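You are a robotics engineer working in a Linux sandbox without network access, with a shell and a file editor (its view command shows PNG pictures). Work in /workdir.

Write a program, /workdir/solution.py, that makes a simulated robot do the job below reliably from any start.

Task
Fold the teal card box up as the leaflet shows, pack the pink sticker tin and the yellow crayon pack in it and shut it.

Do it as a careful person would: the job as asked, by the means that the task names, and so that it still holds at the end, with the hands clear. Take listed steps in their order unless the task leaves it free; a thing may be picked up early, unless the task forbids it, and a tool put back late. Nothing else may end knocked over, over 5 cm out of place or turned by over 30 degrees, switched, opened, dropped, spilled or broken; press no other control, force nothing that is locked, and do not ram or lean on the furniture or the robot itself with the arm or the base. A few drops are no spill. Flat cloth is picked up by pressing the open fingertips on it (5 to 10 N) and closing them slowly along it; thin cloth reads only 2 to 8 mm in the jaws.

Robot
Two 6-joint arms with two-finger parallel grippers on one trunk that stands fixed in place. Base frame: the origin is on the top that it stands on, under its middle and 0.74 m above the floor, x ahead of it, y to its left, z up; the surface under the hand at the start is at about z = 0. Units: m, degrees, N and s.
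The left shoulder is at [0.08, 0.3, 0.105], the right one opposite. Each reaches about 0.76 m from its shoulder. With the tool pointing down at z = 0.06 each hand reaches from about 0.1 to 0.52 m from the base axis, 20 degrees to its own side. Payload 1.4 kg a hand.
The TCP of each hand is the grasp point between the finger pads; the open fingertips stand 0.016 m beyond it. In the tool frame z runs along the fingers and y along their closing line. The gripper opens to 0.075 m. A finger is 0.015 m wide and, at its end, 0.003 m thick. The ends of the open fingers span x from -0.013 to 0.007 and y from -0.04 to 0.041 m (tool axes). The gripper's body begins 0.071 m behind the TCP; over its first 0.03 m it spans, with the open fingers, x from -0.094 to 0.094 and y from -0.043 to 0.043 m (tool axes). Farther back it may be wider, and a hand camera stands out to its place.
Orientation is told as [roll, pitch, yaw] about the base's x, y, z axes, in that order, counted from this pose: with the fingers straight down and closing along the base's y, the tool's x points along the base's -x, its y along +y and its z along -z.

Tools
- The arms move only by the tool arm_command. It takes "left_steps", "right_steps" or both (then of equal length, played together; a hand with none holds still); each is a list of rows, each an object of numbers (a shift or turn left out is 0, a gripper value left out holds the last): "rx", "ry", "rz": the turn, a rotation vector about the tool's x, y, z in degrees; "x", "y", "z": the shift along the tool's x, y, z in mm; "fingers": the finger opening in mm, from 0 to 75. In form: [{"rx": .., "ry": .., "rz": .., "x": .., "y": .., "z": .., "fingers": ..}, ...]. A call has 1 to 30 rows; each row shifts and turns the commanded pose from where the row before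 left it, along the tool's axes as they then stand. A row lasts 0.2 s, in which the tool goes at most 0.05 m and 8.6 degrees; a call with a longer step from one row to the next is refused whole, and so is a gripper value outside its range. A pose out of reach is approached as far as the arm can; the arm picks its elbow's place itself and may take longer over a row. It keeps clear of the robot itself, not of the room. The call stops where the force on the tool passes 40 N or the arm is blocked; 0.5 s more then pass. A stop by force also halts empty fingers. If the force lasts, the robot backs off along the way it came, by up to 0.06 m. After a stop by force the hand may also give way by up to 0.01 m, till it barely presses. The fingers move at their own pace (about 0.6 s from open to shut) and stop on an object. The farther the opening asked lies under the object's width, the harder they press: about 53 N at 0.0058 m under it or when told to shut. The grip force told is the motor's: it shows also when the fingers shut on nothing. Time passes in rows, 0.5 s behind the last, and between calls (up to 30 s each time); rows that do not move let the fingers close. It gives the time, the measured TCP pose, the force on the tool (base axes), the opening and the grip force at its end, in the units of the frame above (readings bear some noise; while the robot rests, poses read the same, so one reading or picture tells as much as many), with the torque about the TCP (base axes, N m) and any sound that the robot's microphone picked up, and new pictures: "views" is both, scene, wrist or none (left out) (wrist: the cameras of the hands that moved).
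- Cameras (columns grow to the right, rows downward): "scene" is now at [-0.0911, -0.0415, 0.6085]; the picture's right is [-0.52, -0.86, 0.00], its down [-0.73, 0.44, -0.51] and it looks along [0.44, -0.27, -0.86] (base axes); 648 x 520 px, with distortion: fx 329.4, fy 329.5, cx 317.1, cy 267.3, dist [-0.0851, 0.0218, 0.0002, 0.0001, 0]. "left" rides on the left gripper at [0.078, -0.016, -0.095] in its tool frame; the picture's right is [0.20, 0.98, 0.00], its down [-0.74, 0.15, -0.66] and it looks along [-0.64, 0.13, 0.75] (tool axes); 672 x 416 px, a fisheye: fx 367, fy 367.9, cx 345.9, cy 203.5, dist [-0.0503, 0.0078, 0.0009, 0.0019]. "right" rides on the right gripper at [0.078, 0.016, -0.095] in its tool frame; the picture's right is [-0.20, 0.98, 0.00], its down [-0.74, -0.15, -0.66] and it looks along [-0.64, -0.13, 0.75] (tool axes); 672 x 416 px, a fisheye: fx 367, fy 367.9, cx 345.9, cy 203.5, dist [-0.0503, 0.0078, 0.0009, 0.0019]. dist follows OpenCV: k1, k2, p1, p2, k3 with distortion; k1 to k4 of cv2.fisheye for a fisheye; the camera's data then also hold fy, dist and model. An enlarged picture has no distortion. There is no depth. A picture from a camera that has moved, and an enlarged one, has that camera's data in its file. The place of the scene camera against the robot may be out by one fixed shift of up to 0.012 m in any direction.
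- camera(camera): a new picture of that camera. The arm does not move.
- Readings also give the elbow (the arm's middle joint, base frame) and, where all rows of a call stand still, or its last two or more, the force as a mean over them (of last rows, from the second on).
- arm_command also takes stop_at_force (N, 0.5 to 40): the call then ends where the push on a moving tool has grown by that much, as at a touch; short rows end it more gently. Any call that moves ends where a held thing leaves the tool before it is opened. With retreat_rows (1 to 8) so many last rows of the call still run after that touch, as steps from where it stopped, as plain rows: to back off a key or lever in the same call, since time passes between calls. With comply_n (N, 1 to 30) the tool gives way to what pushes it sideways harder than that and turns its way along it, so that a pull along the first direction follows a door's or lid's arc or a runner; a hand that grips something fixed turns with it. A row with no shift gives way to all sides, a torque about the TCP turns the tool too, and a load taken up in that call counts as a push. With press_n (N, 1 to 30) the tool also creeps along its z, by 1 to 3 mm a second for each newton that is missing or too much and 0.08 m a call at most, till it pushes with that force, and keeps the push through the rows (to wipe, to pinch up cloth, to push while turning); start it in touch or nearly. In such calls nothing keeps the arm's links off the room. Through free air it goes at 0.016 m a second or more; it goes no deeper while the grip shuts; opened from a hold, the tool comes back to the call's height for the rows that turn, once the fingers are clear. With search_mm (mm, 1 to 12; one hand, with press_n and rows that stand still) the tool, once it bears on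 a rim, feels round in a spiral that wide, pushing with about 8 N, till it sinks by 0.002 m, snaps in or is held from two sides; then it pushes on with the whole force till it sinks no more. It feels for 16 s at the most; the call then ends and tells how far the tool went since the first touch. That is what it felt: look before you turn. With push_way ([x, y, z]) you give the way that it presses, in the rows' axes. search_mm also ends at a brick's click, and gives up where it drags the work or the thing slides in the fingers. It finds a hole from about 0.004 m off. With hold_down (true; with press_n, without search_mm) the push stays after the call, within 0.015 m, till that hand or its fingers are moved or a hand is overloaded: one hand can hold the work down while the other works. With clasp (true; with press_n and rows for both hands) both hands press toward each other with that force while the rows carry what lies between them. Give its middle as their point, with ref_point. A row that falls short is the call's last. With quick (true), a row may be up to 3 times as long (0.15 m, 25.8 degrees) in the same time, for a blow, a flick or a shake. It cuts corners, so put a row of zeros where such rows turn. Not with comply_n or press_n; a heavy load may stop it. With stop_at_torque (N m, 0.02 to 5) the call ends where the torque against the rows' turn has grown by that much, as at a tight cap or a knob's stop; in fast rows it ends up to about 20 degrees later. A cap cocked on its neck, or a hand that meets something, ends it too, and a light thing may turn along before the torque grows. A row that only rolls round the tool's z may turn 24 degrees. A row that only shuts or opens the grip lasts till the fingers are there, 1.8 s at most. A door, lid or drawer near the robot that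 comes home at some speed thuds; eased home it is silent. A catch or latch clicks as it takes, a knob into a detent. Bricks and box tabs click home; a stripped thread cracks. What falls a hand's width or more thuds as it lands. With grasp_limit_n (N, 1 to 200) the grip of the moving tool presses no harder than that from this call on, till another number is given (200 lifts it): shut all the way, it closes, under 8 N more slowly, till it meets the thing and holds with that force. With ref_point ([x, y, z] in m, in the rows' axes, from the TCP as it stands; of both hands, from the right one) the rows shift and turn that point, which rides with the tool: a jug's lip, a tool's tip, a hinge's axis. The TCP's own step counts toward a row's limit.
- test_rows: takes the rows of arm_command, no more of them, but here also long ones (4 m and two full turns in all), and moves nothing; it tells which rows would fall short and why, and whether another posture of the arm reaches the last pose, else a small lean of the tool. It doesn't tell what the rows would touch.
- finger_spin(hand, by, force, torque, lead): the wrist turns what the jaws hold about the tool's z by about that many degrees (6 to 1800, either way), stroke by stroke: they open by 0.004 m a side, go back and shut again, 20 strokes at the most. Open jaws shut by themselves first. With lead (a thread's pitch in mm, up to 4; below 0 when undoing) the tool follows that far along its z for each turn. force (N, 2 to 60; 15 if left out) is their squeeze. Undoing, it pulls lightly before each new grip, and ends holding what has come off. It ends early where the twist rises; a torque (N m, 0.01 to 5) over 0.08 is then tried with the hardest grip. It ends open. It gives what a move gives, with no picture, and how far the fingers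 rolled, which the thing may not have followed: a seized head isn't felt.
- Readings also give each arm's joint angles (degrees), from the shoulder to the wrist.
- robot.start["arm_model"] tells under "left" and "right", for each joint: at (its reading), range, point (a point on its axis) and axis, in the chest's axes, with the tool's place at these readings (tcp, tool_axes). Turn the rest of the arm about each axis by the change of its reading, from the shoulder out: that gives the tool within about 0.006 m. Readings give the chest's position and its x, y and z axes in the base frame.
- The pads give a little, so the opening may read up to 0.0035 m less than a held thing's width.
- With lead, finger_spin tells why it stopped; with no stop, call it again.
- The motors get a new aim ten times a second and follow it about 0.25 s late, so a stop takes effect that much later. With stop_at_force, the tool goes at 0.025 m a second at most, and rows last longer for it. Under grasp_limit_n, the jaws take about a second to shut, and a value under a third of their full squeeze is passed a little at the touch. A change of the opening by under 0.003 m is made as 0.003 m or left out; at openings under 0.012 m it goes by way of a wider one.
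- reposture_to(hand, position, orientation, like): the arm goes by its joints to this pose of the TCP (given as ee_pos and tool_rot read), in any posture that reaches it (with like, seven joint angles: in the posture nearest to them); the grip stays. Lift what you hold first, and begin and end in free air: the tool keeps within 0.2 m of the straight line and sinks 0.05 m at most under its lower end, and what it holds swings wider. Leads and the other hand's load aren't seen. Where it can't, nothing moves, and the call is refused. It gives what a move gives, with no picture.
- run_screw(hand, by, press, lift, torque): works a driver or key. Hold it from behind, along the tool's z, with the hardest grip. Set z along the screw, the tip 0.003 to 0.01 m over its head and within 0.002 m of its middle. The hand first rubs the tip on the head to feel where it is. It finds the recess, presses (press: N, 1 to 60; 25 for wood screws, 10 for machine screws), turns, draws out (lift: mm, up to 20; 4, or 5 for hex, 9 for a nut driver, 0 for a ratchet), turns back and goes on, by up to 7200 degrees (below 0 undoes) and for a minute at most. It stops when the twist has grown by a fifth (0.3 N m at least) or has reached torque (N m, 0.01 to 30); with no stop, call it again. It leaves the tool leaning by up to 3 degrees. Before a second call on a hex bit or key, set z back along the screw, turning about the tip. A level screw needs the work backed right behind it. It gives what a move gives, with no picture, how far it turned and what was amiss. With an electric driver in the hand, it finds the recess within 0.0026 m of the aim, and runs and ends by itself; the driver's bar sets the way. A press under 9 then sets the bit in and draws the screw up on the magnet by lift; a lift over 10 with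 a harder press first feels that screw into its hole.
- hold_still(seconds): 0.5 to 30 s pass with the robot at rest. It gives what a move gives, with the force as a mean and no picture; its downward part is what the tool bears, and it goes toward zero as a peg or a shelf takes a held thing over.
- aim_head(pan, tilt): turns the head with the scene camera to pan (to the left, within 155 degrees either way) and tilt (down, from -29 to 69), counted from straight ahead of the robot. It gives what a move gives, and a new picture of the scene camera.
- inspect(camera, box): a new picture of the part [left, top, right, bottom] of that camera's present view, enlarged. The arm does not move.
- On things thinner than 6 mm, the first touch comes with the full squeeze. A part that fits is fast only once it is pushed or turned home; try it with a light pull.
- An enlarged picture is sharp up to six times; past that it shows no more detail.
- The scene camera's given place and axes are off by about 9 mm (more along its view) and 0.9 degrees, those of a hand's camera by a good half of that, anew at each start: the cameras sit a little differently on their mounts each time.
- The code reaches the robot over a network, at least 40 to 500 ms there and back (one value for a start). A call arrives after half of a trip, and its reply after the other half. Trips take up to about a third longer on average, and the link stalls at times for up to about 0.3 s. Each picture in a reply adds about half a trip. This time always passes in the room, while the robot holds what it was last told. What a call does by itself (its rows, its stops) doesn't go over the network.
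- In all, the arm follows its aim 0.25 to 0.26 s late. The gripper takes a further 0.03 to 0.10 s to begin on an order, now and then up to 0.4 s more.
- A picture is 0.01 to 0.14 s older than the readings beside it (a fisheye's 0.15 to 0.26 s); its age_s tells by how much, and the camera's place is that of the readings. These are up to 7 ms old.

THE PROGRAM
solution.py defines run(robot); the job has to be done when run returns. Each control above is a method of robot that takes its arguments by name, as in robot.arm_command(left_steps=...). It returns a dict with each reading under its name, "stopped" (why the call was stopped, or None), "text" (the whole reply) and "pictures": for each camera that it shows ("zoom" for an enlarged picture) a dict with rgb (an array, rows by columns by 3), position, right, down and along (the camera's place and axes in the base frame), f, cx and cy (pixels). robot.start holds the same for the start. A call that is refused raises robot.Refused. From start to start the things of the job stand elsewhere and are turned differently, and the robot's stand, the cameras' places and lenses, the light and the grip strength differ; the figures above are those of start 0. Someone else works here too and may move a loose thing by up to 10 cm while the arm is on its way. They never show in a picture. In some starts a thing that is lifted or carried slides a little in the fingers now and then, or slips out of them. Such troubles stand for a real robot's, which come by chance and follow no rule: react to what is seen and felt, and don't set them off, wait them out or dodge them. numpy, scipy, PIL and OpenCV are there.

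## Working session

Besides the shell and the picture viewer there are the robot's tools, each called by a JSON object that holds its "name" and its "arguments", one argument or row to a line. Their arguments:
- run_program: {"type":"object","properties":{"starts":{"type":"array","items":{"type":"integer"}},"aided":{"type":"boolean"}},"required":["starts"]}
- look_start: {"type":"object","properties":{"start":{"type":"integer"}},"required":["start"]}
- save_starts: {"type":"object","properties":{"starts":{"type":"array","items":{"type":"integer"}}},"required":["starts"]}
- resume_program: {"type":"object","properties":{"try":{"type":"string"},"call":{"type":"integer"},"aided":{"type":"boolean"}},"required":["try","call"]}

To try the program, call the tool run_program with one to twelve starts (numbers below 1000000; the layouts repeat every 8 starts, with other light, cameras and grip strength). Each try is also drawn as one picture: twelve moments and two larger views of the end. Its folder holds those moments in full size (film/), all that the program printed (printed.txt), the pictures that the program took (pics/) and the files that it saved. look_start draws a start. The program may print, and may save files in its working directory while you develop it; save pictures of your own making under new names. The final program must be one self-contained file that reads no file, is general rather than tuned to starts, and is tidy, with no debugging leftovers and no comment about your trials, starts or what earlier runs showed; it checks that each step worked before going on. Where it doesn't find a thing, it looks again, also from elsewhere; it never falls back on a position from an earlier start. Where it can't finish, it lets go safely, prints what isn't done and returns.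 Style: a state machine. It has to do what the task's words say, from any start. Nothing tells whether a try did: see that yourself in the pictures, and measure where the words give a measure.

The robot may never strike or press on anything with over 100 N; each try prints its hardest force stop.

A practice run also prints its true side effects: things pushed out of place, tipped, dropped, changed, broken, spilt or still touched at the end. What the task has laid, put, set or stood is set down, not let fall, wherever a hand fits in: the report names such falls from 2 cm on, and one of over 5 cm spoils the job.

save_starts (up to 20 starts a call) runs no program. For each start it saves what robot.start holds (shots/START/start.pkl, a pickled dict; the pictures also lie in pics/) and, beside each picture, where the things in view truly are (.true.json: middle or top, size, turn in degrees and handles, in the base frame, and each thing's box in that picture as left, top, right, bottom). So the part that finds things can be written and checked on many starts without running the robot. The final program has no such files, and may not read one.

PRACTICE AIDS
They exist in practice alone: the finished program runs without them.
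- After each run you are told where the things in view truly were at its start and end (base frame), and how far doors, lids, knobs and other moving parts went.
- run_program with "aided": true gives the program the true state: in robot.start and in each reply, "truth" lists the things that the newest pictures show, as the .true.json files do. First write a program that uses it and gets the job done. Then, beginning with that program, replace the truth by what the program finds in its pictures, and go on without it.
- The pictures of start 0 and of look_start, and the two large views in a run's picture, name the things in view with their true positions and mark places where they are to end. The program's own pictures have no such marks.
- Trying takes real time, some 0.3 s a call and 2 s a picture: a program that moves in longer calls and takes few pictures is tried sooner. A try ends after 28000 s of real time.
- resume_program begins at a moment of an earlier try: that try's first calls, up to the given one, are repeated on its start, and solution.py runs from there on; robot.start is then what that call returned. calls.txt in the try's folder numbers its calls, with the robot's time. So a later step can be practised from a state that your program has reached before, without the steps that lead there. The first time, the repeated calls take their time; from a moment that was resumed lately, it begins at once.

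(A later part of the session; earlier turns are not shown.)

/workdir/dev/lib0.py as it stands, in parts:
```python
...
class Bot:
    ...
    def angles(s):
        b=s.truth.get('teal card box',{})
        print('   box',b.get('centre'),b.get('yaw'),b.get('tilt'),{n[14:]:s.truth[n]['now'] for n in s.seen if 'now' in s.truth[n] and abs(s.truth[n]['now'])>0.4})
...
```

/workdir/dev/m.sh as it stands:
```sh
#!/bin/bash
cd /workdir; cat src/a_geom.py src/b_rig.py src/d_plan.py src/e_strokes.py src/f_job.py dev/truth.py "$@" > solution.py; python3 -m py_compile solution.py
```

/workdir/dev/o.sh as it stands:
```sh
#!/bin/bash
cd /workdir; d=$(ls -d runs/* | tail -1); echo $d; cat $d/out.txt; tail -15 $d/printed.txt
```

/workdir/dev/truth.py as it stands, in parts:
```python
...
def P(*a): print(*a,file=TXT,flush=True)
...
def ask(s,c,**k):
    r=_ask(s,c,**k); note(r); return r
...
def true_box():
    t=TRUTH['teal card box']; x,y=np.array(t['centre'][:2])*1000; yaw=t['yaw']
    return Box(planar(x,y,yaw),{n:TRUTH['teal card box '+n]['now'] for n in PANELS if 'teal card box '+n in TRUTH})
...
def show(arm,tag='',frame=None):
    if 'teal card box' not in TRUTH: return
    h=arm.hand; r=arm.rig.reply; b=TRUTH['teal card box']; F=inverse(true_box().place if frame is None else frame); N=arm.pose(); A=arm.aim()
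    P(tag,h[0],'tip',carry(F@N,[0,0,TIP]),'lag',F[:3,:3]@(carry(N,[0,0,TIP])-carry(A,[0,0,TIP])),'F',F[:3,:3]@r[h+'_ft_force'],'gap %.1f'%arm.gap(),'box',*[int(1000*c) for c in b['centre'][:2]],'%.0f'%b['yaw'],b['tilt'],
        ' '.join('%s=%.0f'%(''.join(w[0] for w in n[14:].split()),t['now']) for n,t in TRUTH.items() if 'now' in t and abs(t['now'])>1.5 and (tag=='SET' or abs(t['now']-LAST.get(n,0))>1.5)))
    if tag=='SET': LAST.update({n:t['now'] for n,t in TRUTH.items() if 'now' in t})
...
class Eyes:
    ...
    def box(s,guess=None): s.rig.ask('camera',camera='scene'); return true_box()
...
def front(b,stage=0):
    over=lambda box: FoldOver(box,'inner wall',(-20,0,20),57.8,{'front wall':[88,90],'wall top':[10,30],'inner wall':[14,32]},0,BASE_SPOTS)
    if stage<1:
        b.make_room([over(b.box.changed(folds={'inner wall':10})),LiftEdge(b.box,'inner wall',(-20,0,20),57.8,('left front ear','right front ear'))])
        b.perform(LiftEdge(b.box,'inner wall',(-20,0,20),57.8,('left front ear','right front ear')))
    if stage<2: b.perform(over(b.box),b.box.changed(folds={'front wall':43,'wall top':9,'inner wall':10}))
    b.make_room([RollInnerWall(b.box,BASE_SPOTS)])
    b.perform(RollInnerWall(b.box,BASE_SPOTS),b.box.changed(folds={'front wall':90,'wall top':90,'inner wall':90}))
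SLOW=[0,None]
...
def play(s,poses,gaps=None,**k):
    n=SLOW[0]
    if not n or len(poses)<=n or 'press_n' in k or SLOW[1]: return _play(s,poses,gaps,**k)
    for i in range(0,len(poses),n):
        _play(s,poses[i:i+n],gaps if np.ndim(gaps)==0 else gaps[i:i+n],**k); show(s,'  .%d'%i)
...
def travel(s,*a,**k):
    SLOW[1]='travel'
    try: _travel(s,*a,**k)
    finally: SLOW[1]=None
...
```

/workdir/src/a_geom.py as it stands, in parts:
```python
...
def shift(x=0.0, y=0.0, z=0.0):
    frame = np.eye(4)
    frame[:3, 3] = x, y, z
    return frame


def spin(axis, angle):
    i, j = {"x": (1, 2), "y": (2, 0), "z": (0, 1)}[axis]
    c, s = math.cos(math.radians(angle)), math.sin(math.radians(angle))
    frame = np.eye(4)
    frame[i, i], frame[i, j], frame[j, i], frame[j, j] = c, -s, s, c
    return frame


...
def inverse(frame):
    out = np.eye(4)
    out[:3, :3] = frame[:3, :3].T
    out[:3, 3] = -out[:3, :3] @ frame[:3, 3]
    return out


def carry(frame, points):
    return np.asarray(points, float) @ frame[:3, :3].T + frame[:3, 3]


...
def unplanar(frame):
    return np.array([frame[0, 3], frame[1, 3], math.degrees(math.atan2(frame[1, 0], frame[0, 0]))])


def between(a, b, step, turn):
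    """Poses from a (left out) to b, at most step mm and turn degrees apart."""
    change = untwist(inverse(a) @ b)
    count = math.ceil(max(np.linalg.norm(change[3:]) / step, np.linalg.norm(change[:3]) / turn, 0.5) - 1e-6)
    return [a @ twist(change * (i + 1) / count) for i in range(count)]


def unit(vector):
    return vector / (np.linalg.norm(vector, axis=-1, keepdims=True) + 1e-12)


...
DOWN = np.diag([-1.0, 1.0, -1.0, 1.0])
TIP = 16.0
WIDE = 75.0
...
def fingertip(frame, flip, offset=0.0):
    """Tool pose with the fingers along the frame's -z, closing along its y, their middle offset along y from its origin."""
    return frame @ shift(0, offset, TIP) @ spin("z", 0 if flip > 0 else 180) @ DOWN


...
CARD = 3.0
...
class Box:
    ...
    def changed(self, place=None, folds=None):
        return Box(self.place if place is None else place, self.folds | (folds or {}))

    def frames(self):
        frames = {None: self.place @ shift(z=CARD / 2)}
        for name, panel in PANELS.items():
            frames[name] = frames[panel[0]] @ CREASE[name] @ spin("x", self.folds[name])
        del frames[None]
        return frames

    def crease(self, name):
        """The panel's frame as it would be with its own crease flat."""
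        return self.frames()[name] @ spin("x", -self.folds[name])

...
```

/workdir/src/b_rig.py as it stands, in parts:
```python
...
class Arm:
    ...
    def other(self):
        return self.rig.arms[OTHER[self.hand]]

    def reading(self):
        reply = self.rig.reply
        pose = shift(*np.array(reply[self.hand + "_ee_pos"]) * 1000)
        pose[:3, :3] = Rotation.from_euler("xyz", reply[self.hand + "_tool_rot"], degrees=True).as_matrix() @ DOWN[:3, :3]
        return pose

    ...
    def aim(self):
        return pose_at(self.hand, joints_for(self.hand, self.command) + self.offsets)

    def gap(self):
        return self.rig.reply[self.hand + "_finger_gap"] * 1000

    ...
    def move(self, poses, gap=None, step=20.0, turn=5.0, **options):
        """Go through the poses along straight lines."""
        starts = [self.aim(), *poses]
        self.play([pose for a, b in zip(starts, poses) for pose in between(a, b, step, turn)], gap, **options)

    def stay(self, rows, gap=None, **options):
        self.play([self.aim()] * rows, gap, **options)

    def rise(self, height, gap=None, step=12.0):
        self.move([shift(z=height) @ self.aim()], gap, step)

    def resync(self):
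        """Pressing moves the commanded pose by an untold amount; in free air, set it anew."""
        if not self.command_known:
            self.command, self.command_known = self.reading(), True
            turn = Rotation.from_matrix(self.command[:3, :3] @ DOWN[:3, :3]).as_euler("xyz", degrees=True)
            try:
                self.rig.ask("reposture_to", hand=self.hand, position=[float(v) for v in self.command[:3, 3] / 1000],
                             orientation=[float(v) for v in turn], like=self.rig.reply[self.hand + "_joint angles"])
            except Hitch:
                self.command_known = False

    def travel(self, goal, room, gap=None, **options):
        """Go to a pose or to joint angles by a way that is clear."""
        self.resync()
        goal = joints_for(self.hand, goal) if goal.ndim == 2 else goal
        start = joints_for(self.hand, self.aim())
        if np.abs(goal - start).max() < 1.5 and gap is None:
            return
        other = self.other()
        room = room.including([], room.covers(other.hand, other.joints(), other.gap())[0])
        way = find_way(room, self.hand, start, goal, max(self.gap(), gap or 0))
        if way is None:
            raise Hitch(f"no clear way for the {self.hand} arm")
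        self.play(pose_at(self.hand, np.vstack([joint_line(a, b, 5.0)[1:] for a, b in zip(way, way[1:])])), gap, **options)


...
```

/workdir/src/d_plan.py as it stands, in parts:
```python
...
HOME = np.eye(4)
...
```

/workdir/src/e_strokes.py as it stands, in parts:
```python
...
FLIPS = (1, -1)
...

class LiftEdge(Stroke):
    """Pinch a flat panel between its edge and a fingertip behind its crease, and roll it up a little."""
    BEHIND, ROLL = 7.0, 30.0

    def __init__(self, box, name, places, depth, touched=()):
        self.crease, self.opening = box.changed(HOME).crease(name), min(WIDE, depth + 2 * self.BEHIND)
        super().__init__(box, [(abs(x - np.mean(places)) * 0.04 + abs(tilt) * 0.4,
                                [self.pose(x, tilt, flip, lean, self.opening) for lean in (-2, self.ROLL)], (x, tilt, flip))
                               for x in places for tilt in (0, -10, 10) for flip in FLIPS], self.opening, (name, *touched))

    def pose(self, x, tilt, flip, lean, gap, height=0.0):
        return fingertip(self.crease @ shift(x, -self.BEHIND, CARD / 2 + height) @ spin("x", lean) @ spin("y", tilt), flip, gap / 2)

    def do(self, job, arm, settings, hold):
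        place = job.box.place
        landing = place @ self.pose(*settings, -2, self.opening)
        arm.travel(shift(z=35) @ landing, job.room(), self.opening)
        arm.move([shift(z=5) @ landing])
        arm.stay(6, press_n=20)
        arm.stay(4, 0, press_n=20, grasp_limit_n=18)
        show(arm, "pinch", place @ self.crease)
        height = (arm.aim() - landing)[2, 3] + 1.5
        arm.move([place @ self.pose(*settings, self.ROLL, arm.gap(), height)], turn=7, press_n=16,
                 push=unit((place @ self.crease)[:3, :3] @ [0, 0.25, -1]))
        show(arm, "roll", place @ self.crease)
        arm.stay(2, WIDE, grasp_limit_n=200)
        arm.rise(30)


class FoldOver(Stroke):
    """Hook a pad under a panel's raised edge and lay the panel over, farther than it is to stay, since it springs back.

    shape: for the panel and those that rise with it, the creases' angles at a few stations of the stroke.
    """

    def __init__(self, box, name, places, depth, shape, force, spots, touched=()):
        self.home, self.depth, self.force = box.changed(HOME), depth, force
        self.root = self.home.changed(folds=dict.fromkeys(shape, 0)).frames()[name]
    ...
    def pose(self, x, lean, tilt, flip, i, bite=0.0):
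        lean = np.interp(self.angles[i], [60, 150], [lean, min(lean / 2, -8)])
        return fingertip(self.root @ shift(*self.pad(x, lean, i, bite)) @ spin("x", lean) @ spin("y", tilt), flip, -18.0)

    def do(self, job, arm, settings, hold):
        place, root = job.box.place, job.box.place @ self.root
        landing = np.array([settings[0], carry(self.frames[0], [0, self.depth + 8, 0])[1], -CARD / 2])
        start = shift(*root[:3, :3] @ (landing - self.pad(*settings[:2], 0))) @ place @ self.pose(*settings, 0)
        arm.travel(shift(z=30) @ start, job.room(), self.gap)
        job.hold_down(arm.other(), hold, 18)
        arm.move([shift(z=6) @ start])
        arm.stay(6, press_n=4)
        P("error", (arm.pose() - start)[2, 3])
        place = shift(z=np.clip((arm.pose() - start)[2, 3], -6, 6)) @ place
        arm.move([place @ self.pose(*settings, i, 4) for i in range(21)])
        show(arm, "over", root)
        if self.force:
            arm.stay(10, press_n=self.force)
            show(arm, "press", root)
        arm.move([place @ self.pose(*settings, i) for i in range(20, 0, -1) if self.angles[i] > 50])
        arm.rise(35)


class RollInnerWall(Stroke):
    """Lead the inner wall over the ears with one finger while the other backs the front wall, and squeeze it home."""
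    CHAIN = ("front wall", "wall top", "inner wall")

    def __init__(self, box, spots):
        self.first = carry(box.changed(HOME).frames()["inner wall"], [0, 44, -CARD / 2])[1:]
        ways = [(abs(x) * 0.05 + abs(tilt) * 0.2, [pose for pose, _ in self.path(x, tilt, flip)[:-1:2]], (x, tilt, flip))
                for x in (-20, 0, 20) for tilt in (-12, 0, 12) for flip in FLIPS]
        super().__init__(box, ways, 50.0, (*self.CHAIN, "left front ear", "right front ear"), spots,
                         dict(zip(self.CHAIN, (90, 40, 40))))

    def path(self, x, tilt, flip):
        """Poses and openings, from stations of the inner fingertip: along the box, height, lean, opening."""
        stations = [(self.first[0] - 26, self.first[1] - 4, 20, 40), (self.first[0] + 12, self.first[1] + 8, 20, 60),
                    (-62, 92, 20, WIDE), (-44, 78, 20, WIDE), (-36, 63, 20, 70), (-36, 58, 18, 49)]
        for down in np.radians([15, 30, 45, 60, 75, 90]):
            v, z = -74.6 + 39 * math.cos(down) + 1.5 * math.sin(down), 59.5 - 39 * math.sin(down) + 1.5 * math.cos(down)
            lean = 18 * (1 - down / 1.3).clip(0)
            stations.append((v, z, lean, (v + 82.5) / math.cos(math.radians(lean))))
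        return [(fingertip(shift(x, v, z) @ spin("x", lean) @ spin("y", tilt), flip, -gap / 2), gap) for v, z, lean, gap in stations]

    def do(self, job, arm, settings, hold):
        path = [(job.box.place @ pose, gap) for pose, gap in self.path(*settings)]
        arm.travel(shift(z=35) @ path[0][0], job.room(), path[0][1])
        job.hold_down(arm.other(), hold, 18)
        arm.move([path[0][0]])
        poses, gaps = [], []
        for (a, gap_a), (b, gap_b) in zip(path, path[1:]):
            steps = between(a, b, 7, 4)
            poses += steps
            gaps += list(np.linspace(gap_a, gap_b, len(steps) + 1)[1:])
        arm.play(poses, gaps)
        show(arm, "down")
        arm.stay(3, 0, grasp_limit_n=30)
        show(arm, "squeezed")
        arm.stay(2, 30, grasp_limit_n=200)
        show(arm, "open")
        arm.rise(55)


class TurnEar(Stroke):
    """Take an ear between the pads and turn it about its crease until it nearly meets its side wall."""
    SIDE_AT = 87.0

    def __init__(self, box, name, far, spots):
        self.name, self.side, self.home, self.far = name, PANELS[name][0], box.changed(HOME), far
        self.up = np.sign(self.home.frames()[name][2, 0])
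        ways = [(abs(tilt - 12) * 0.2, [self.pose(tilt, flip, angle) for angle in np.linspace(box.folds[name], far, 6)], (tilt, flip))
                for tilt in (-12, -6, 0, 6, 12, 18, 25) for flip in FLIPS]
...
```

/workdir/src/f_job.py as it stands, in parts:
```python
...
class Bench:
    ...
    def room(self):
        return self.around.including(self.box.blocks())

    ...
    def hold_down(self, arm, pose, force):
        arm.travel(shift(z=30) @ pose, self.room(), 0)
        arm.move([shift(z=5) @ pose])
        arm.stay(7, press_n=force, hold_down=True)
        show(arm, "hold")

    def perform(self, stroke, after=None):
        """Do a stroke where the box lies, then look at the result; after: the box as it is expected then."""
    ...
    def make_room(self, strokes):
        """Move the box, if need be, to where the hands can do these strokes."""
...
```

View /tmp/m0.png

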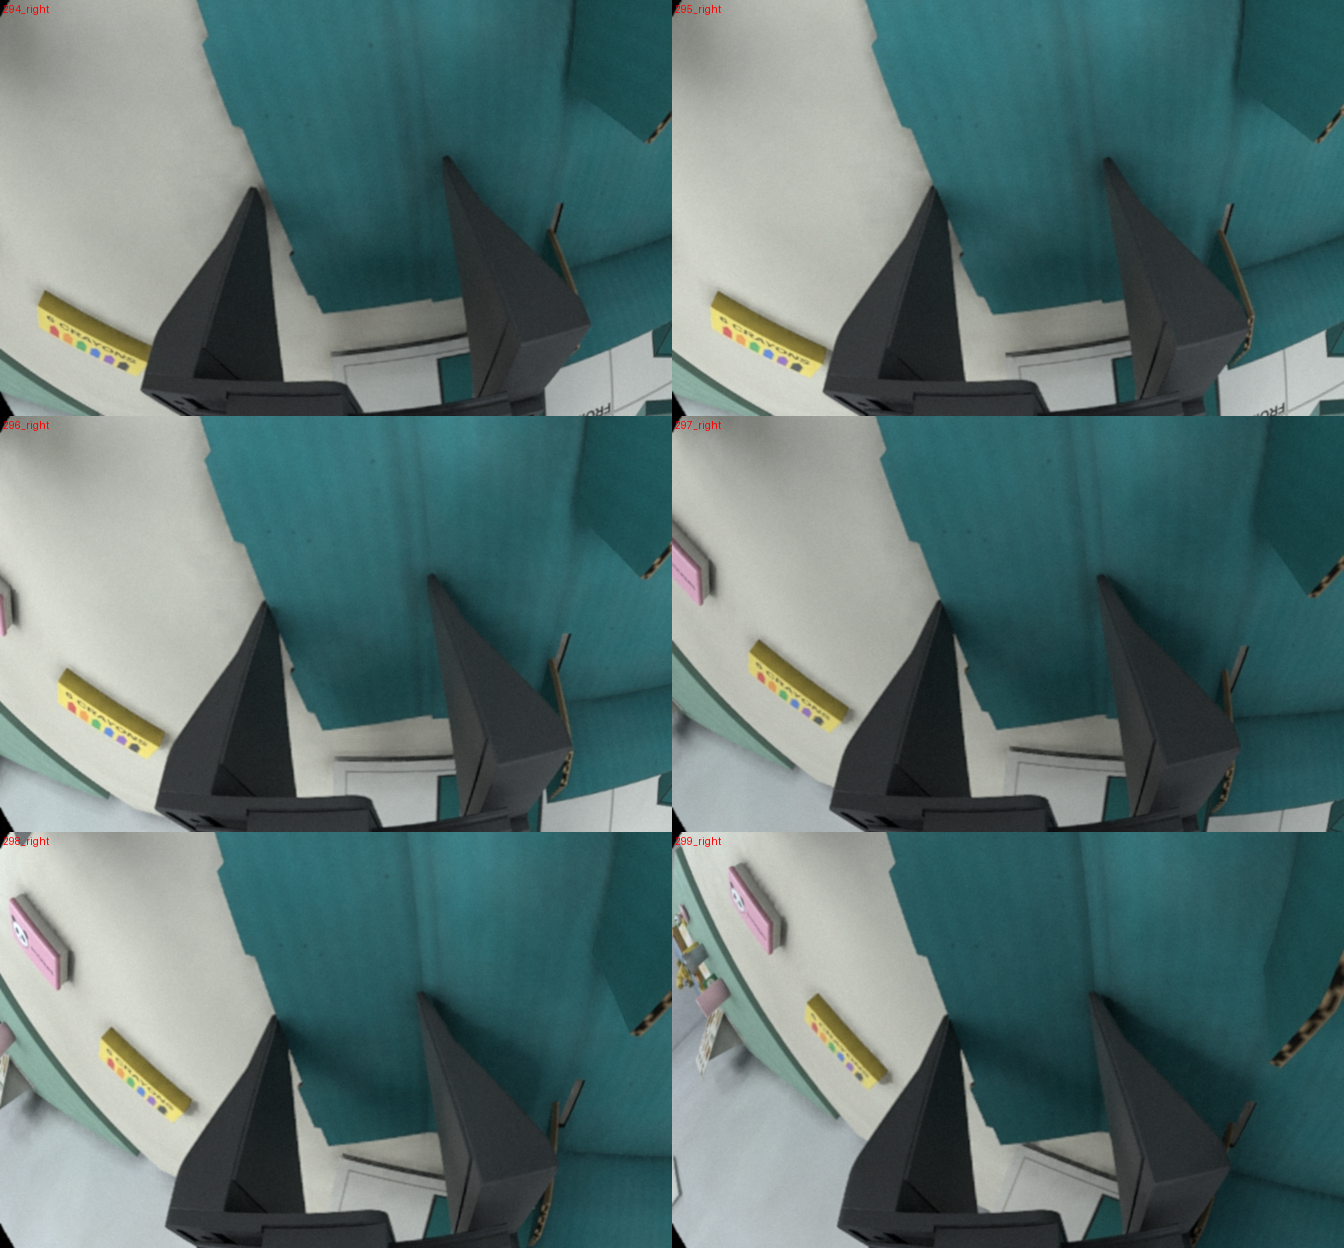

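```bash
cd /workdir; cat > /tmp/x.py <<'EOF'
def main(b):
    rng=np.random.default_rng(0); arm=b.rig.arms['right']
    for rep in range(4):
      for lean0,N,Pn,dz,recentre in((-2,20,18,1.5,1),(-2,20,18,0,0),(-4,20,18,0,0),(-4,20,11,0,0),(-2,20,11,0,0),(-4,28,14,0,0),(0,20,14,0,0)):
        b.box=true_box(); place=b.box.place@shift(0,rng.uniform(-2,2))@spin('z',rng.uniform(-1,1))
        self=LiftEdge(b.box,'inner wall',(-20,0,20),57.8,('left front ear','right front ear')); settings=(0,0,-1)
        landing = place @ self.pose(*settings, lean0, self.opening)
        if rep==0 and dz: arm.travel(shift(z=15) @ landing, b.room(), self.opening)
        arm.resync()
        arm.move([shift(z=8) @ landing,shift(z=1) @ landing],self.opening)
        arm.stay(6, press_n=N)
        arm.stay(4, 0, press_n=N, grasp_limit_n=Pn); g=arm.gap()
        height = (arm.aim() - landing)[2, 3] + dz
        if recentre: goal=place @ self.pose(*settings, 12, g, height)
        else:
            piv=place@self.crease; piv[:3,3]=carry(arm.aim(),[0,settings[-1]*g/2,TIP]); goal=piv@spin('x',12-lean0)@inverse(piv)@arm.aim()
        arm.move([goal], turn=7, press_n=N*.8,push=unit((place @ self.crease)[:3, :3] @ [0, 0.15, -1]))
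        f=true_box().folds; P((lean0,N,Pn,dz,recentre),'gap %.0f %.0f'%(g,arm.gap()),'Fz %.0f'%b.rig.reply['right_ft_force'][2],'angle %.0f'%(f['inner wall']+f['wall top']),unplanar(true_box().place))
        arm.stay(2, WIDE, grasp_limit_n=200); arm.rise(12)
EOF
python3 - <<'EOF'
exec(open('/workdir/src/a_geom.py').read())
for flip in(1,-1): print(flip,carry(fingertip(np.eye(4),flip,25),[0,-25*flip,16]).round())
EOF
sed -i 's/\[0,settings\[-1\]\*g\/2,TIP\]/[0,-settings[-1]*g\/2,TIP]/' /tmp/x.py; dev/m.sh /tmp/x.py
```

```text
1 [0. 0. 0.]
-1 [-0.  0.  0.]
```

{"name": "resume_program", "arguments": {
  "try": "027_start6",
  "call": 240,
  "aided": true
}}

```text
start 6: the program ran to its end; ended at 601 s after 50 calls; force stops 0; side effects: mail box front is still touched; picture: runs/030_start6/film.png
truly, at the start (base frame, m): teal card box middle [0.214, -0.122, 0.002], turned 1.0 degrees; pink sticker tin middle [0.169, -0.439, 0.009], turned 30.0 degrees; teal card box inside top [0.214, -0.12, 0.003], turned 1.0 degrees; yellow crayon pack middle [0.328, -0.404, 0.008], turned 32.0 degrees; teal card box right lid wing middle [0.321, 0.099, 0.002], turned to 0.0 degrees (shut 90.0, open 0.0); teal card box lid flap middle [0.211, 0.196, 0.002], turned to 0.0 degrees (shut 90.0, open 0.0); teal card box lid middle [0.212, 0.095, 0.002], turned to 0.0 degrees (shut 90.0, open 0.0); teal card box right back ear middle [0.334, -0.013, 0.002], turned to 0.0 degrees (shut 90.0, open 0.0); card box leaflet middle [0.515, -0.027, 0.133], turned -98.0 degrees; teal card box left lid wing middle [0.102, 0.097, 0.002], turned to 0.0 degrees (shut 90.0, open 0.0); teal card box back wall middle [0.213, -0.011, 0.002], turned to -0.0 degrees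 (shut 90.0, open 0.0); teal card box inner wall middle [0.216, -0.297, 0.002], turned to -0.0 degrees (shut 90.0, open 0.0); teal card box wall top middle [0.216, -0.265, 0.002], turned to -0.0 degrees (shut 90.0, open 0.0); teal card box left front ear middle [0.095, -0.231, 0.002], turned to -0.0 degrees (shut 90.0, open 0.0); teal card box right side middle [0.335, -0.12, 0.002], turned to -0.0 degrees (shut 90.0, open 0.0); teal card box front wall middle [0.215, -0.232, 0.002], turned to -0.0 degrees (shut 90.0, open 0.0)
truly, at the end (base frame, m): teal card box middle [0.264, -0.004, 0.002], turned -7.0 degrees; pink sticker tin middle [0.169, -0.439, 0.009], turned 30.0 degrees; teal card box inside top [0.264, -0.002, 0.003], turned -7.0 degrees; yellow crayon pack middle [0.328, -0.404, 0.008], turned 32.0 degrees; teal card box inner wall middle [0.243, -0.178, 0.003], turned to 1.1 degrees (shut 90.0, open 0.0); teal card box wall top middle [0.247, -0.146, 0.002], turned to 1.2 degrees (shut 90.0, open 0.0); teal card box front wall middle [0.251, -0.114, 0.002], turned to -0.0 degrees (shut 90.0, open 0.0); teal card box left front ear middle [0.189, -0.079, 0.033], turned to 81.2 degrees (shut 90.0, open 0.0); teal card box right front ear middle [0.321, -0.094, 0.035], turned to 80.9 degrees (shut 90.0, open 0.0); teal card box left side middle [0.17, 0.007, 0.031], turned to 83.9 degrees (shut 90.0, open 0.0); teal card box right side middle [0.36, -0.015, 0.03], turned to 80.0 degrees (shut 90.0, open 0.0); teal card box left back ear middle [0.208, 0.086, 0.033], turned to 81.1 degrees (shut 90.0, open 0.0); teal card box right back ear middle [0.34, 0.069, 0.035], turned to 84.0 degrees (shut 90.0, open 0.0); teal card box lid flap middle [0.301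, 0.311, 0.002], turned to 0.0 degrees (shut 90.0, open 0.0); teal card box back wall middle [0.277, 0.106, 0.002], turned to -0.0 degrees (shut 90.0, open 0.0); teal card box left lid wing middle [0.181, 0.227, 0.002], turned to 0.2 degrees (shut 90.0, open 0.0)
truly, parts that move: teal card box right lid wing turns from 90 (shut) to 0 (open) degrees: 0 at the start, 0 to 0.3 on the way, 0.3 at the end; teal card box lid flap turns from 90 (shut) to 0 (open) degrees: 0 at the start, 0 to 0 on the way, 0 at the end; teal card box lid turns from 90 (shut) to 0 (open) degrees: 0 at the start, 0 to 0.1 on the way, 0.1 at the end; teal card box right back ear turns from 90 (shut) to 0 (open) degrees: 0 at the start, 0 to 84 on the way, 84 at the end; teal card box left lid wing turns from 90 (shut) to 0 (open) degrees: 0 at the start, 0 to 0.2 on the way, 0.2 at the end; teal card box back wall turns from 90 (shut) to 0 (open) degrees: -0 at the start, -0.1 to -0 on the way, -0 at the end; teal card box inner wall turns from 90 (shut) to 0 (open) degrees: -0 at the start, -0.5 to 14.1 on the way, 1.1 at the end; teal card box wall top turns from 90 (shut) to 0 (open) degrees: -0 at the start, -0.6 to 9.3 on the way, 1.2 at the end
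```

```bash
cd /workdir; dev/o.sh | sort -s -k1,5
```

```text
                                                                   ~~~~~^^^^^^^^^^^^^^^^^^
         ~~~~^^^^^^^^^^^^^^
    arm.stay(2, WIDE, grasp_limit_n=200); arm.rise(12)
    if not n or len(poses)<=n or 'press_n' in k or SLOW[1]: return _play(s,poses,gaps,**k)
    raise Hitch(f"{self.hand} arm: {trouble}")
    self.play([self.aim()] * rows, gap, **options)
    try: main(begin(robot))
    ~~~~~~~~^^^^^^^^^^^^^^^^^^^^^^^^^^^^
    ~~~~~~~~~^^^^^^^^^^^^^^^^^^^^^^^^^^^^^^^^^^^^^
  File "solution.py", line 405, in play
  File "solution.py", line 416, in stay
  File "solution.py", line 909, in run
  File "solution.py", line 935, in play
  File "solution.py", line 963, in main
(-2, 20, 11, 0, 0) gap 65 63 Fz 20 angle 16 [268.   0.  -6.]
(-2, 20, 18, 0, 0) gap 62 60 Fz 22 angle 16 [272.   2.  -6.]
(-2, 20, 18, 1.5, 1) gap 63 58 Fz 18 angle 17 [273.   2.  -6.]
(-4, 20, 11, 0, 0) gap 54 54 Fz 21 angle 15 [269.   2.  -6.]
(-4, 20, 18, 0, 0) gap 56 55 Fz 20 angle 16 [270.   3.  -6.]
(-4, 28, 14, 0, 0) gap 66 65 Fz 27 angle 19 [266.  -4.  -6.]
(0, 20, 14, 0, 0) gap 68 40 Fz 16 angle 2 [266.  -8.  -7.]
<run_path>.Hitch: right arm: row 1 (row 1: the arm can't take that pose from this posture; short by 0.0 m and 4.0 degrees)
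SET l tip [-74.4 393.8 238.1] lag [0. 0. 0.] F [ 1.3 -0.3 -0.3] gap 24.1 box 274 4 -6 0 lbe=82 rfe=81 rbe=84 lfe=82
Traceback (most recent call last):
runs/030_start6
```

```bash
cd /workdir; python3 - <<'EOF'
p='/workdir/src/b_rig.py'; s=open(p).read()
a=s.index("    def resync(self)"); b=s.index("    def travel(self")
s=s[:a]+'''    def resync(self):
        """Pressing moves the commanded pose by an untold amount; in free air, set it anew."""
        if self.command_known:
            return
        pose = self.reading()
        turn = Rotation.from_matrix(pose[:3, :3] @ DOWN[:3, :3]).as_euler("xyz", degrees=True)
        try:
            self.rig.ask("reposture_to", hand=self.hand, position=[float(v) for v in pose[:3, 3] / 1000],
                         orientation=[float(v) for v in turn], like=self.rig.reply[self.hand + "_joint angles"])
            self.command, self.command_known = pose, True
        except Hitch as hitch:
            P(hitch)
            self.command[2, 3] = pose[2, 3]

'''+s[b:]
open(p,'w').write(s)
p='/workdir/src/e_strokes.py'; s=open(p).read()
a=s.index("class LiftEdge"); b=s.index("class FoldOver")
s=s[:a]+'''class LiftEdge(Stroke):
    """Pinch a flat panel between its edge and a fingertip behind its crease, and roll it up a little."""
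    BEHIND, DIP, ROLL = 7.0, -4.0, 30.0

    def __init__(self, box, name, places, depth, touched=()):
        self.crease, self.opening = box.changed(HOME).crease(name), min(WIDE, depth + 2 * self.BEHIND)
        super().__init__(box, [(abs(x - np.mean(places)) * 0.04 + abs(tilt) * 0.4,
                                [self.pose(x, tilt, flip, lean) for lean in (self.DIP, self.ROLL)], (x, tilt, flip))
                               for x in places for tilt in (0, -10, 10) for flip in FLIPS], self.opening, (name, *touched))

    def pose(self, x, tilt, flip, lean):
        return fingertip(self.crease @ shift(x, -self.BEHIND, CARD / 2) @ spin("x", lean) @ spin("y", tilt), flip, self.opening / 2)

    def do(self, job, arm, settings, hold):
        landing, pivot = job.box.place @ self.pose(*settings, self.DIP), job.box.place @ self.crease
        arm.travel(shift(z=35) @ landing, job.room(), self.opening)
        arm.move([shift(z=5) @ landing])
        arm.stay(7, press_n=26)
        arm.stay(4, 0, press_n=26, grasp_limit_n=13)
        show(arm, "pinch", job.box.place @ self.crease)
        pivot[:3, 3] = carry(arm.aim(), [0, -settings[-1] * arm.gap() / 2, TIP])
        arm.move([pivot @ spin("x", angle) @ inverse(pivot) @ arm.aim() for angle in np.linspace(0, self.ROLL - self.DIP, 9)[1:]],
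                 press_n=21)
        show(arm, "roll", job.box.place @ self.crease)
        arm.stay(2, WIDE, grasp_limit_n=200)
        arm.rise(35)


'''+s[b:]
open(p,'w').write(s)
EOF
cat > /tmp/x.py <<'EOF'
def main(b):
    SLOW[0]=3; front(b)
EOF
python3 - <<'EOF'
p='/workdir/dev/truth.py'; s=open(p).read()
s=s.replace("    if stage<2: b.perform(over(b.box)","    if stage<2: b.make_room([over(b.box)]); b.perform(over(b.box)")
open(p,'w').write(s)
EOF
dev/m.sh /tmp/x.py
```

```text
(no output)
```

{"name": "resume_program", "arguments": {
  "try": "027_start6",
  "call": 240,
  "aided": true
}}

```text
start 6: the program ran to its end; ended at 632 s after 67 calls; force stops 1, the hardest at 47 N; side effects: mail box is still touched; mail box inner is still touched; picture: runs/031_start6/film.png
truly, at the start (base frame, m): teal card box middle [0.214, -0.122, 0.002], turned 1.0 degrees; pink sticker tin middle [0.169, -0.439, 0.009], turned 30.0 degrees; teal card box inside top [0.214, -0.12, 0.003], turned 1.0 degrees; yellow crayon pack middle [0.328, -0.404, 0.008], turned 32.0 degrees; teal card box right lid wing middle [0.321, 0.099, 0.002], turned to 0.0 degrees (shut 90.0, open 0.0); teal card box lid flap middle [0.211, 0.196, 0.002], turned to 0.0 degrees (shut 90.0, open 0.0); teal card box lid middle [0.212, 0.095, 0.002], turned to 0.0 degrees (shut 90.0, open 0.0); teal card box right back ear middle [0.334, -0.013, 0.002], turned to 0.0 degrees (shut 90.0, open 0.0); card box leaflet middle [0.515, -0.027, 0.133], turned -98.0 degrees; teal card box left lid wing middle [0.102, 0.097, 0.002], turned to 0.0 degrees (shut 90.0, open 0.0); teal card box back wall middle [0.213, -0.011, 0.002], turned to -0.0 degrees (shut 90.0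, open 0.0); teal card box inner wall middle [0.216, -0.297, 0.002], turned to -0.0 degrees (shut 90.0, open 0.0); teal card box wall top middle [0.216, -0.265, 0.002], turned to -0.0 degrees (shut 90.0, open 0.0); teal card box left front ear middle [0.095, -0.231, 0.002], turned to -0.0 degrees (shut 90.0, open 0.0); teal card box right side middle [0.335, -0.12, 0.002], turned to -0.0 degrees (shut 90.0, open 0.0); teal card box front wall middle [0.215, -0.232, 0.002], turned to -0.0 degrees (shut 90.0, open 0.0)
truly, at the end (base frame, m): teal card box middle [0.282, 0.08, 0.002], turned -7.0 degrees; pink sticker tin middle [0.169, -0.439, 0.009], turned 30.0 degrees; yellow crayon pack middle [0.328, -0.404, 0.008], turned 32.0 degrees; teal card box wall top middle [0.273, 0.01, 0.061], turned to 49.8 degrees (shut 90.0, open 0.0); teal card box inner wall middle [0.277, 0.041, 0.066], turned to 24.5 degrees (shut 90.0, open 0.0); teal card box front wall middle [0.273, 0.003, 0.03], turned to 98.3 degrees (shut 90.0, open 0.0); teal card box right front ear middle [0.354, 0.014, 0.035], turned to 137.1 degrees (shut 90.0, open 0.0); teal card box left side middle [0.184, 0.092, 0.03], turned to 75.9 degrees (shut 90.0, open 0.0); teal card box left back ear middle [0.222, 0.17, 0.037], turned to 81.6 degrees (shut 90.0, open 0.0); teal card box back wall middle [0.295, 0.19, 0.002], turned to 0.1 degrees (shut 90.0, open 0.0); teal card box left front ear middle [0.198, 0.032, 0.035], turned to 133.6 degrees (shut 90.0, open 0.0); teal card box right back ear middle [0.361, 0.152, 0.037], turned to 84.0 degrees (shut 90.0, open 0.0); teal card box right side middle [0.38, 0.068, 0.03], turned to 76.0 degrees (shut 90.0, open 0.0); teal card box lid middle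 [0.308, 0.295, 0.002], turned to -0.1 degrees (shut 90.0, open 0.0); card box leaflet middle [0.515, -0.027, 0.133], turned -98.0 degrees; teal card box left lid wing middle [0.199, 0.311, 0.002], turned to 0.2 degrees (shut 90.0, open 0.0)
truly, parts that move: teal card box right lid wing turns from 90 (shut) to 0 (open) degrees: 0 at the start, 0 to 0.3 on the way, 0.3 at the end; teal card box lid flap turns from 90 (shut) to 0 (open) degrees: 0 at the start, 0 to 0 on the way, 0 at the end; teal card box lid turns from 90 (shut) to 0 (open) degrees: 0 at the start, -0.1 to 0.1 on the way, -0.1 at the end; teal card box right back ear turns from 90 (shut) to 0 (open) degrees: 0 at the start, 0 to 84 on the way, 84 at the end; teal card box left lid wing turns from 90 (shut) to 0 (open) degrees: 0 at the start, 0 to 0.2 on the way, 0.2 at the end; teal card box back wall turns from 90 (shut) to 0 (open) degrees: -0 at the start, -0.1 to 0.1 on the way, 0.1 at the end; teal card box inner wall turns from 90 (shut) to 0 (open) degrees: -0 at the start, -0 to 29.8 on the way, 24.5 at the end; teal card box wall top turns from 90 (shut) to 0 (open) degrees: -0 at the start, -1.7 to 49.8 on the way, 49.8 at the end
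```

```bash
cd /workdir; dev/o.sh
```

```text
runs/031_start6
SET l tip [-74.4 393.8 238.1] lag [0. 0. 0.] F [ 1.3 -0.3 -0.3] gap 24.1 box 274 4 -6 0 lbe=82 rfe=81 rbe=84 lfe=82
-- LiftEdge 20.0 right (0, 0, -1)  call 1
pinch r tip [ 3.1 34.1 -3.8] lag [3.  5.2 0.2] F [-3.9  4.  25.4] gap 56.4 box 273 1 -6 0 ls=84 rs=80
roll r tip [ 3.9 32.5 12.5] lag [3.8 7.3 0.5] F [-4.2 -4.  21.1] gap 52.7 box 273 1 -6 0 iw=30 wt=4 rfe=86 ls=84 rs=80
SET r tip [   7.6 -407.6  238.9] lag [-1.8  1.   0.4] F [ 0.5 -0.7  0.7] gap 74.8 box 274 3 -6 0 iw=9 lbe=82 rfe=82 rbe=84 lfe=82 ls=84 rs=80
MOVE to [274.  83.  -6.] 9.751571480313075
-- Carry 20.0 left   call 13
gripped l tip [-101.5    0.1   34.5] lag [ 0.3 -0.2  1.2] F [ 0.4 -2.3  0.4] gap 2.4 box 281 2 -6 0 
  .0 l tip [-101.6   -0.1   34.9] lag [ 0.6 -0.9  0.1] F [ 0.3 -1.7  0.1] gap 2.4 box 281 13 -7 0 
  .3 l tip [-102.    -0.1   34.6] lag [ 0.1 -0.9 -0.2] F [ 0.5  1.7 -0.3] gap 2.4 box 281 33 -7 0 
  .6 l tip [-102.    -0.3   34.5] lag [ 0.1 -1.1 -0.3] F [-0.6 -2.   0.6] gap 2.4 box 281 53 -7 0 
  .9 l tip [-103.1   -0.1   34.7] lag [ 0.1 -0.8 -0.2] F [-0.2 -1.   0.8] gap 2.4 box 282 73 -7 0 
  .12 l tip [-102.8   -0.1   34.4] lag [ 0.3 -0.5 -0.4] F [-0.3 -3.  -0.1] gap 2.4 box 282 80 -7 0 
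SET l tip [-79.8 317.5 238.6] lag [0.8 0.7 0.1] F [0.1 0.1 1. ] gap 36.4 box 282 80 -7 0 iw=9 lbe=82 rfe=82 rbe=84 lfe=82 ls=84 rs=80
-- FoldOver 13.3 right (20, -30, 12, 1) [20. 40.  3.] call 25
hold l tip [20.2 41.   0.5] lag [ 0.3  1.  -0.1] F [ 3.4 -1.2 17.3] gap 0.0 box 282 80 -7 0 
error 6.2390926239102384
  .0 r tip [ -21.1 -180.6   38.1] lag [-1.1 -5.3 -4.3] F [ 1.4 -1.  -2.7] gap 36.0 box 282 80 -7 0 iw=14 wt=3 fw=6
  .3 r tip [ -21.9 -165.2   75. ] lag [-1.9 -8.1 -4. ] F [-0.5 -3.7 -3.1] gap 36.0 box 282 80 -7 0 iw=20 wt=8 fw=19
  .6 r tip [ -21.3 -137.5   98.5] lag [ -1.3 -10.7  -5.1] F [-0.5 -3.8 -0.3] gap 36.0 box 282 80 -7 0 iw=24 wt=10 fw=35
  .9 r tip [ -20.9 -101.8  117.2] lag [-0.9 -8.5 -2.4] F [-0.3 -4.1 -1.1] gap 36.0 box 282 80 -7 0 iw=22 wt=9 fw=57 lfe=83
  .12 r tip [-20.3 -61.1 120.7] lag [-0.3 -5.3 -0.9] F [-2.1 -3.6 -0.5] gap 35.7 box 282 80 -7 0 iw=21 wt=9 fw=79 rfe=87 lfe=87 ls=82
  .15 r tip [-20.1 -40.6 112.1] lag [-0.1 -5.2 -0.6] F [ 0.3 -3.1  0.6] gap 35.7 box 282 80 -7 0 iw=21 wt=9 fw=90 rfe=91 lfe=91 ls=82
  .18 r tip [-18.3 -31.  102.8] lag [ 1.7 -9.2  4.4] F [-3.1 -6.1 10.8] gap 36.0 box 282 80 -7 0 iw=28 wt=15 fw=91 rfe=94 lfe=95 ls=82
over r tip [  18.3 -115.2  101.3] lag [-1.7  9.2  4.4] F [ 3.1  6.1 10.8] gap 36.0 box 282 80 -7 0 iw=28 wt=15 fw=91 rfe=94 lfe=95 ls=82
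  .0 r tip [-18.4 -35.  107.8] lag [ 1.6 -4.7 -0.5] F [-0.2  0.6  3.2] gap 35.7 box 282 80 -7 0 iw=26 wt=12 fw=91 rfe=93 lfe=95 ls=82
  .3 r tip [-20.6 -51.8 117.4] lag [-0.6 -5.  -2. ] F [-0.3  1.6  0.9] gap 35.7 box 282 80 -7 0 iw=17 wt=5 fw=88 rfe=89 lfe=89 ls=82
  .6 r tip [-20.7 -83.9 120.1] lag [-0.7 -3.  -1.8] F [0.7 2.  0.3] gap 35.7 box 282 80 -7 0 iw=15 wt=4 fw=73 rfe=85 lfe=86 ls=82
  .9 r tip [ -20.4 -119.4  111.3] lag [-0.4 -2.6 -0.3] F [-0.2  2.6  0.6] gap 35.7 box 282 80 -7 0 iw=13 wt=2 fw=56 ls=82
  .12 r tip [ -20.4 -152.7   91.8] lag [-0.4 -1.9 -0.8] F [1.2 1.1 0.7] gap 35.7 box 282 80 -7 0 iw=12 fw=48 ls=82
  .0 l tip [19.9 40.4 11. ] lag [-0.   0.4 -8.3] F [ 0.1  0.6 -1.4] gap 0.0 box 282 80 -7 0 iw=12 fw=48 ls=82
  .3 l tip [20.1 40.4 17.3] lag [ 0.2  0.3 -8.2] F [-0.2  0.2 -1.5] gap 0.0 box 282 80 -7 0 iw=12 fw=48 ls=82
SET r tip [  17.5 -485.7  237.6] lag [-0.5  0.1 -0.8] F [-0.1  0.2 -1.7] gap 35.7 box 282 80 -7 0 iw=12 lbe=82 fw=48 rfe=82 rbe=84 lfe=82 ls=82 rs=78
-- RollInnerWall 11.1 right (20, 0, 1) [-20.  20.   3.] call 52
hold l tip [-22.9  20.1   4.2] lag [-2.9  0.1  0. ] F [-3.7  6.2 18.9] gap 0.0 box 282 80 -7 0 
  .0 r tip [  18.8 -176.3   82.7] lag [-1.2 -1.5  0.8] F [-1.2 -1.2 -0.1] gap 51.7 box 282 80 -7 0 fw=50
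  .3 r tip [  18.8 -157.5   85.8] lag [-1.2 -0.8  1.1] F [-1.7 -0.7 -1.3] gap 62.6 box 282 80 -7 0 fw=62
  .6 r tip [  18.4 -138.2   84.4] lag [-1.6 -1.4  1.6] F [-1.1 -1.6  0. ] gap 65.6 box 282 80 -7 0 fw=72 rfe=85 lfe=86
  .9 r tip [  17.6 -119.6   82.6] lag [-2.4 -2.5  1.6] F [-1.1 -2.   0.5] gap 71.4 box 282 80 -7 0 fw=85 rfe=88 lfe=88
  .12 r tip [  18.  -102.1   78. ] lag [-2.  -4.9 -1.1] F [ 0.1 -4.   0.5] gap 74.8 box 282 80 -7 0 iw=21 wt=9 fw=93 rfe=101 lfe=104 ls=80
  .15 r tip [ 17.6 -88.9  68.4] lag [-2.4 -5.2 -0.3] F [ 0.3 -4.1  2.8] gap 74.8 box 282 80 -7 0 iw=29 wt=23 fw=94 rfe=111 lfe=120 ls=79
  .18 r tip [ 17.  -77.8  56.2] lag [-3.  -5.5  0.4] F [ 0.8 -4.2  2.6] gap 71.7 box 282 80 -7 0 iw=28 wt=46 fw=96 rfe=125 lfe=125 ls=76 rs=76
  .21 r tip [ 16.8 -65.8  57.1] lag [-3.2 -6.5  6.7] F [  1.6 -10.8  15.6] gap 49.0 box 282 80 -7 0 iw=28 wt=47 fw=97 rfe=129 lfe=127 ls=77 rs=76
  .24 r tip [ 15.6 -65.   52.7] lag [-4.4 -3.7 15.5] F [  4.3 -11.4  27.7] gap 42.8 box 282 80 -7 0 iw=29 wt=47 fw=97 rfe=130 lfe=128 ls=77 rs=76
Traceback (most recent call last):
  File "solution.py", line 911, in run
    try: main(begin(robot))
         ~~~~^^^^^^^^^^^^^^
  File "solution.py", line 948, in main
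    SLOW[0]=3; front(b)
               ~~~~~^^^
  File "solution.py", line 932, in front
    b.perform(RollInnerWall(b.box,BASE_SPOTS),b.box.changed(folds={'front wall':90,'wall top':90,'inner wall':90}))
    ~~~~~~~~~^^^^^^^^^^^^^^^^^^^^^^^^^^^^^^^^^^^^^^^^^^^^^^^^^^^^^^^^^^^^^^^^^^^^^^^^^^^^^^^^^^^^^^^^^^^^^^^^^^^^^^
  File "solution.py", line 800, in perform
    stroke.do(self, arm, settings, hold)
    ~~~~~~~~~^^^^^^^^^^^^^^^^^^^^^^^^^^^
  File "solution.py", line 671, in do
    arm.play(poses, gaps)
    ~~~~~~~~^^^^^^^^^^^^^
  File "solution.py", line 939, in play
    _play(s,poses[i:i+n],gaps if np.ndim(gaps)==0 else gaps[i:i+n],**k); show(s,'  .%d'%i)
    ~~~~~^^^^^^^^^^^^^^^^^^^^^^^^^^^^^^^^^^^^^^^^^^^^^^^^^^^^^^^^^^^^^^
  File "solution.py", line 405, in play
    raise Hitch(f"{self.hand} arm: {trouble}")
<run_path>.Hitch: right arm: stopped in row 3 (right hand): the force on the tool passed its limit at 47 N (the readings are from after the stop); the commanded pose is now the measured one
```

```bash
cd /workdir; python3 - <<'EOF'
p='/workdir/src/e_strokes.py'; s=open(p).read()
a=s.index("class RollInnerWall"); b=s.index("class TurnEar")
s=s[:a]+'''class RollInnerWall(Stroke):
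    """Lead the inner wall over the ears with one finger while the other backs the front wall, and squeeze it home.

    The front wall is kept short of upright: past that it would lever the ears in under the inner wall.
    """
    CHAIN = ("front wall", "wall top", "inner wall")
    # The three creases' angles, the inner fingertip's distance from the last of them, and the hand's lean.
    FREE = ((62, 4, 16, 50, 20), (76, 9, 21, 49, 20), (80, 18, 28, 46, 20), (81, 30, 38, 43, 20), (82, 43, 50, 40, 20))
    BACKED = ((86, 48, 54, 39, 18), (86, 56, 60, 39, 14), (86, 64, 67, 39, 11), (86, 72, 74, 39, 7), (87, 80, 81, 39, 3),
              (88, 87, 87, 39, 0))

    def __init__(self, box, spots):
        self.home = box.changed(HOME)
        ways = [(abs(x) * 0.05 + abs(tilt) * 0.2, [pose for pose, _ in self.path(x, tilt, flip)[:-2:2]], (x, tilt, flip))
                for x in (-20, 0, 20) for tilt in (-12, 0, 12) for flip in FLIPS]
        super().__init__(box, ways, 50.0, (*self.CHAIN, "left front ear", "right front ear"), spots,
                         dict(zip(self.CHAIN, (90, 40, 40))))

    def path(self, x, tilt, flip):
        """The hand's poses and openings."""
        stations = [(carry(self.home.frames()["inner wall"], [0, 50, -CARD / 2]) - [0, 26, 0], 20, 40)]
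        for station in self.FREE + self.BACKED:
            *angles, reach, lean = station
            tip = carry(self.home.changed(folds=dict(zip(self.CHAIN, angles))).frames()["inner wall"], [0, reach, -CARD / 2])
            tip[1] -= np.interp(sum(angles), [120, 190], [4, 0])
            wall, closing = self.home.changed(folds={"front wall": angles[0]}).frames()["front wall"], spin("x", lean)[:3, 1]
            gap = (carry(inverse(wall), tip)[2] + CARD / 2) / (closing @ wall[:3, 2]) if station in self.BACKED else WIDE
            stations.append((tip, lean, gap))
        return [(fingertip(shift(x, *tip[1:]) @ spin("x", lean) @ spin("y", tilt), flip, -gap / 2), gap) for tip, lean, gap in stations]

    def do(self, job, arm, settings, hold):
        path = [(job.box.place @ pose, gap) for pose, gap in self.path(*settings)]
        arm.travel(shift(z=35) @ path[0][0], job.room(), path[0][1])
        job.hold_down(arm.other(), hold, 18)
        arm.move([path[0][0]])
        poses, gaps = [], []
        for (a, gap_a), (b, gap_b) in zip(path, path[1:]):
            steps = between(a, b, 6, 4)
            poses += steps
            gaps += list(np.linspace(gap_a, gap_b, len(steps) + 1)[1:])
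        arm.play(poses, gaps)
        show(arm, "down")
        arm.stay(3, 0, grasp_limit_n=30)
        show(arm, "squeezed")
        arm.stay(2, 30, grasp_limit_n=200)
        show(arm, "open")
        arm.rise(55)


'''+s[b:]
s=s.replace("np.clip((arm.pose() - start)[2, 3], -6, 6)","np.clip((arm.pose() - start)[2, 3], -8, 8)")
open(p,'w').write(s)
p='/workdir/dev/truth.py'; s=open(p).read()
s=s.replace("{'front wall':[88,90],'wall top':[10,30],'inner wall':[14,32]}","{'front wall':[35,88],'wall top':[10,9],'inner wall':[22,21]}").replace("'wall top':9,'inner wall':10","'wall top':0,'inner wall':12")
open(p,'w').write(s)
EOF
cat > /tmp/x.py <<'EOF'
def main(b):
    SLOW[0]=2; front(b,2)
EOF
dev/m.sh /tmp/x.py
```

```text
(no output)
```

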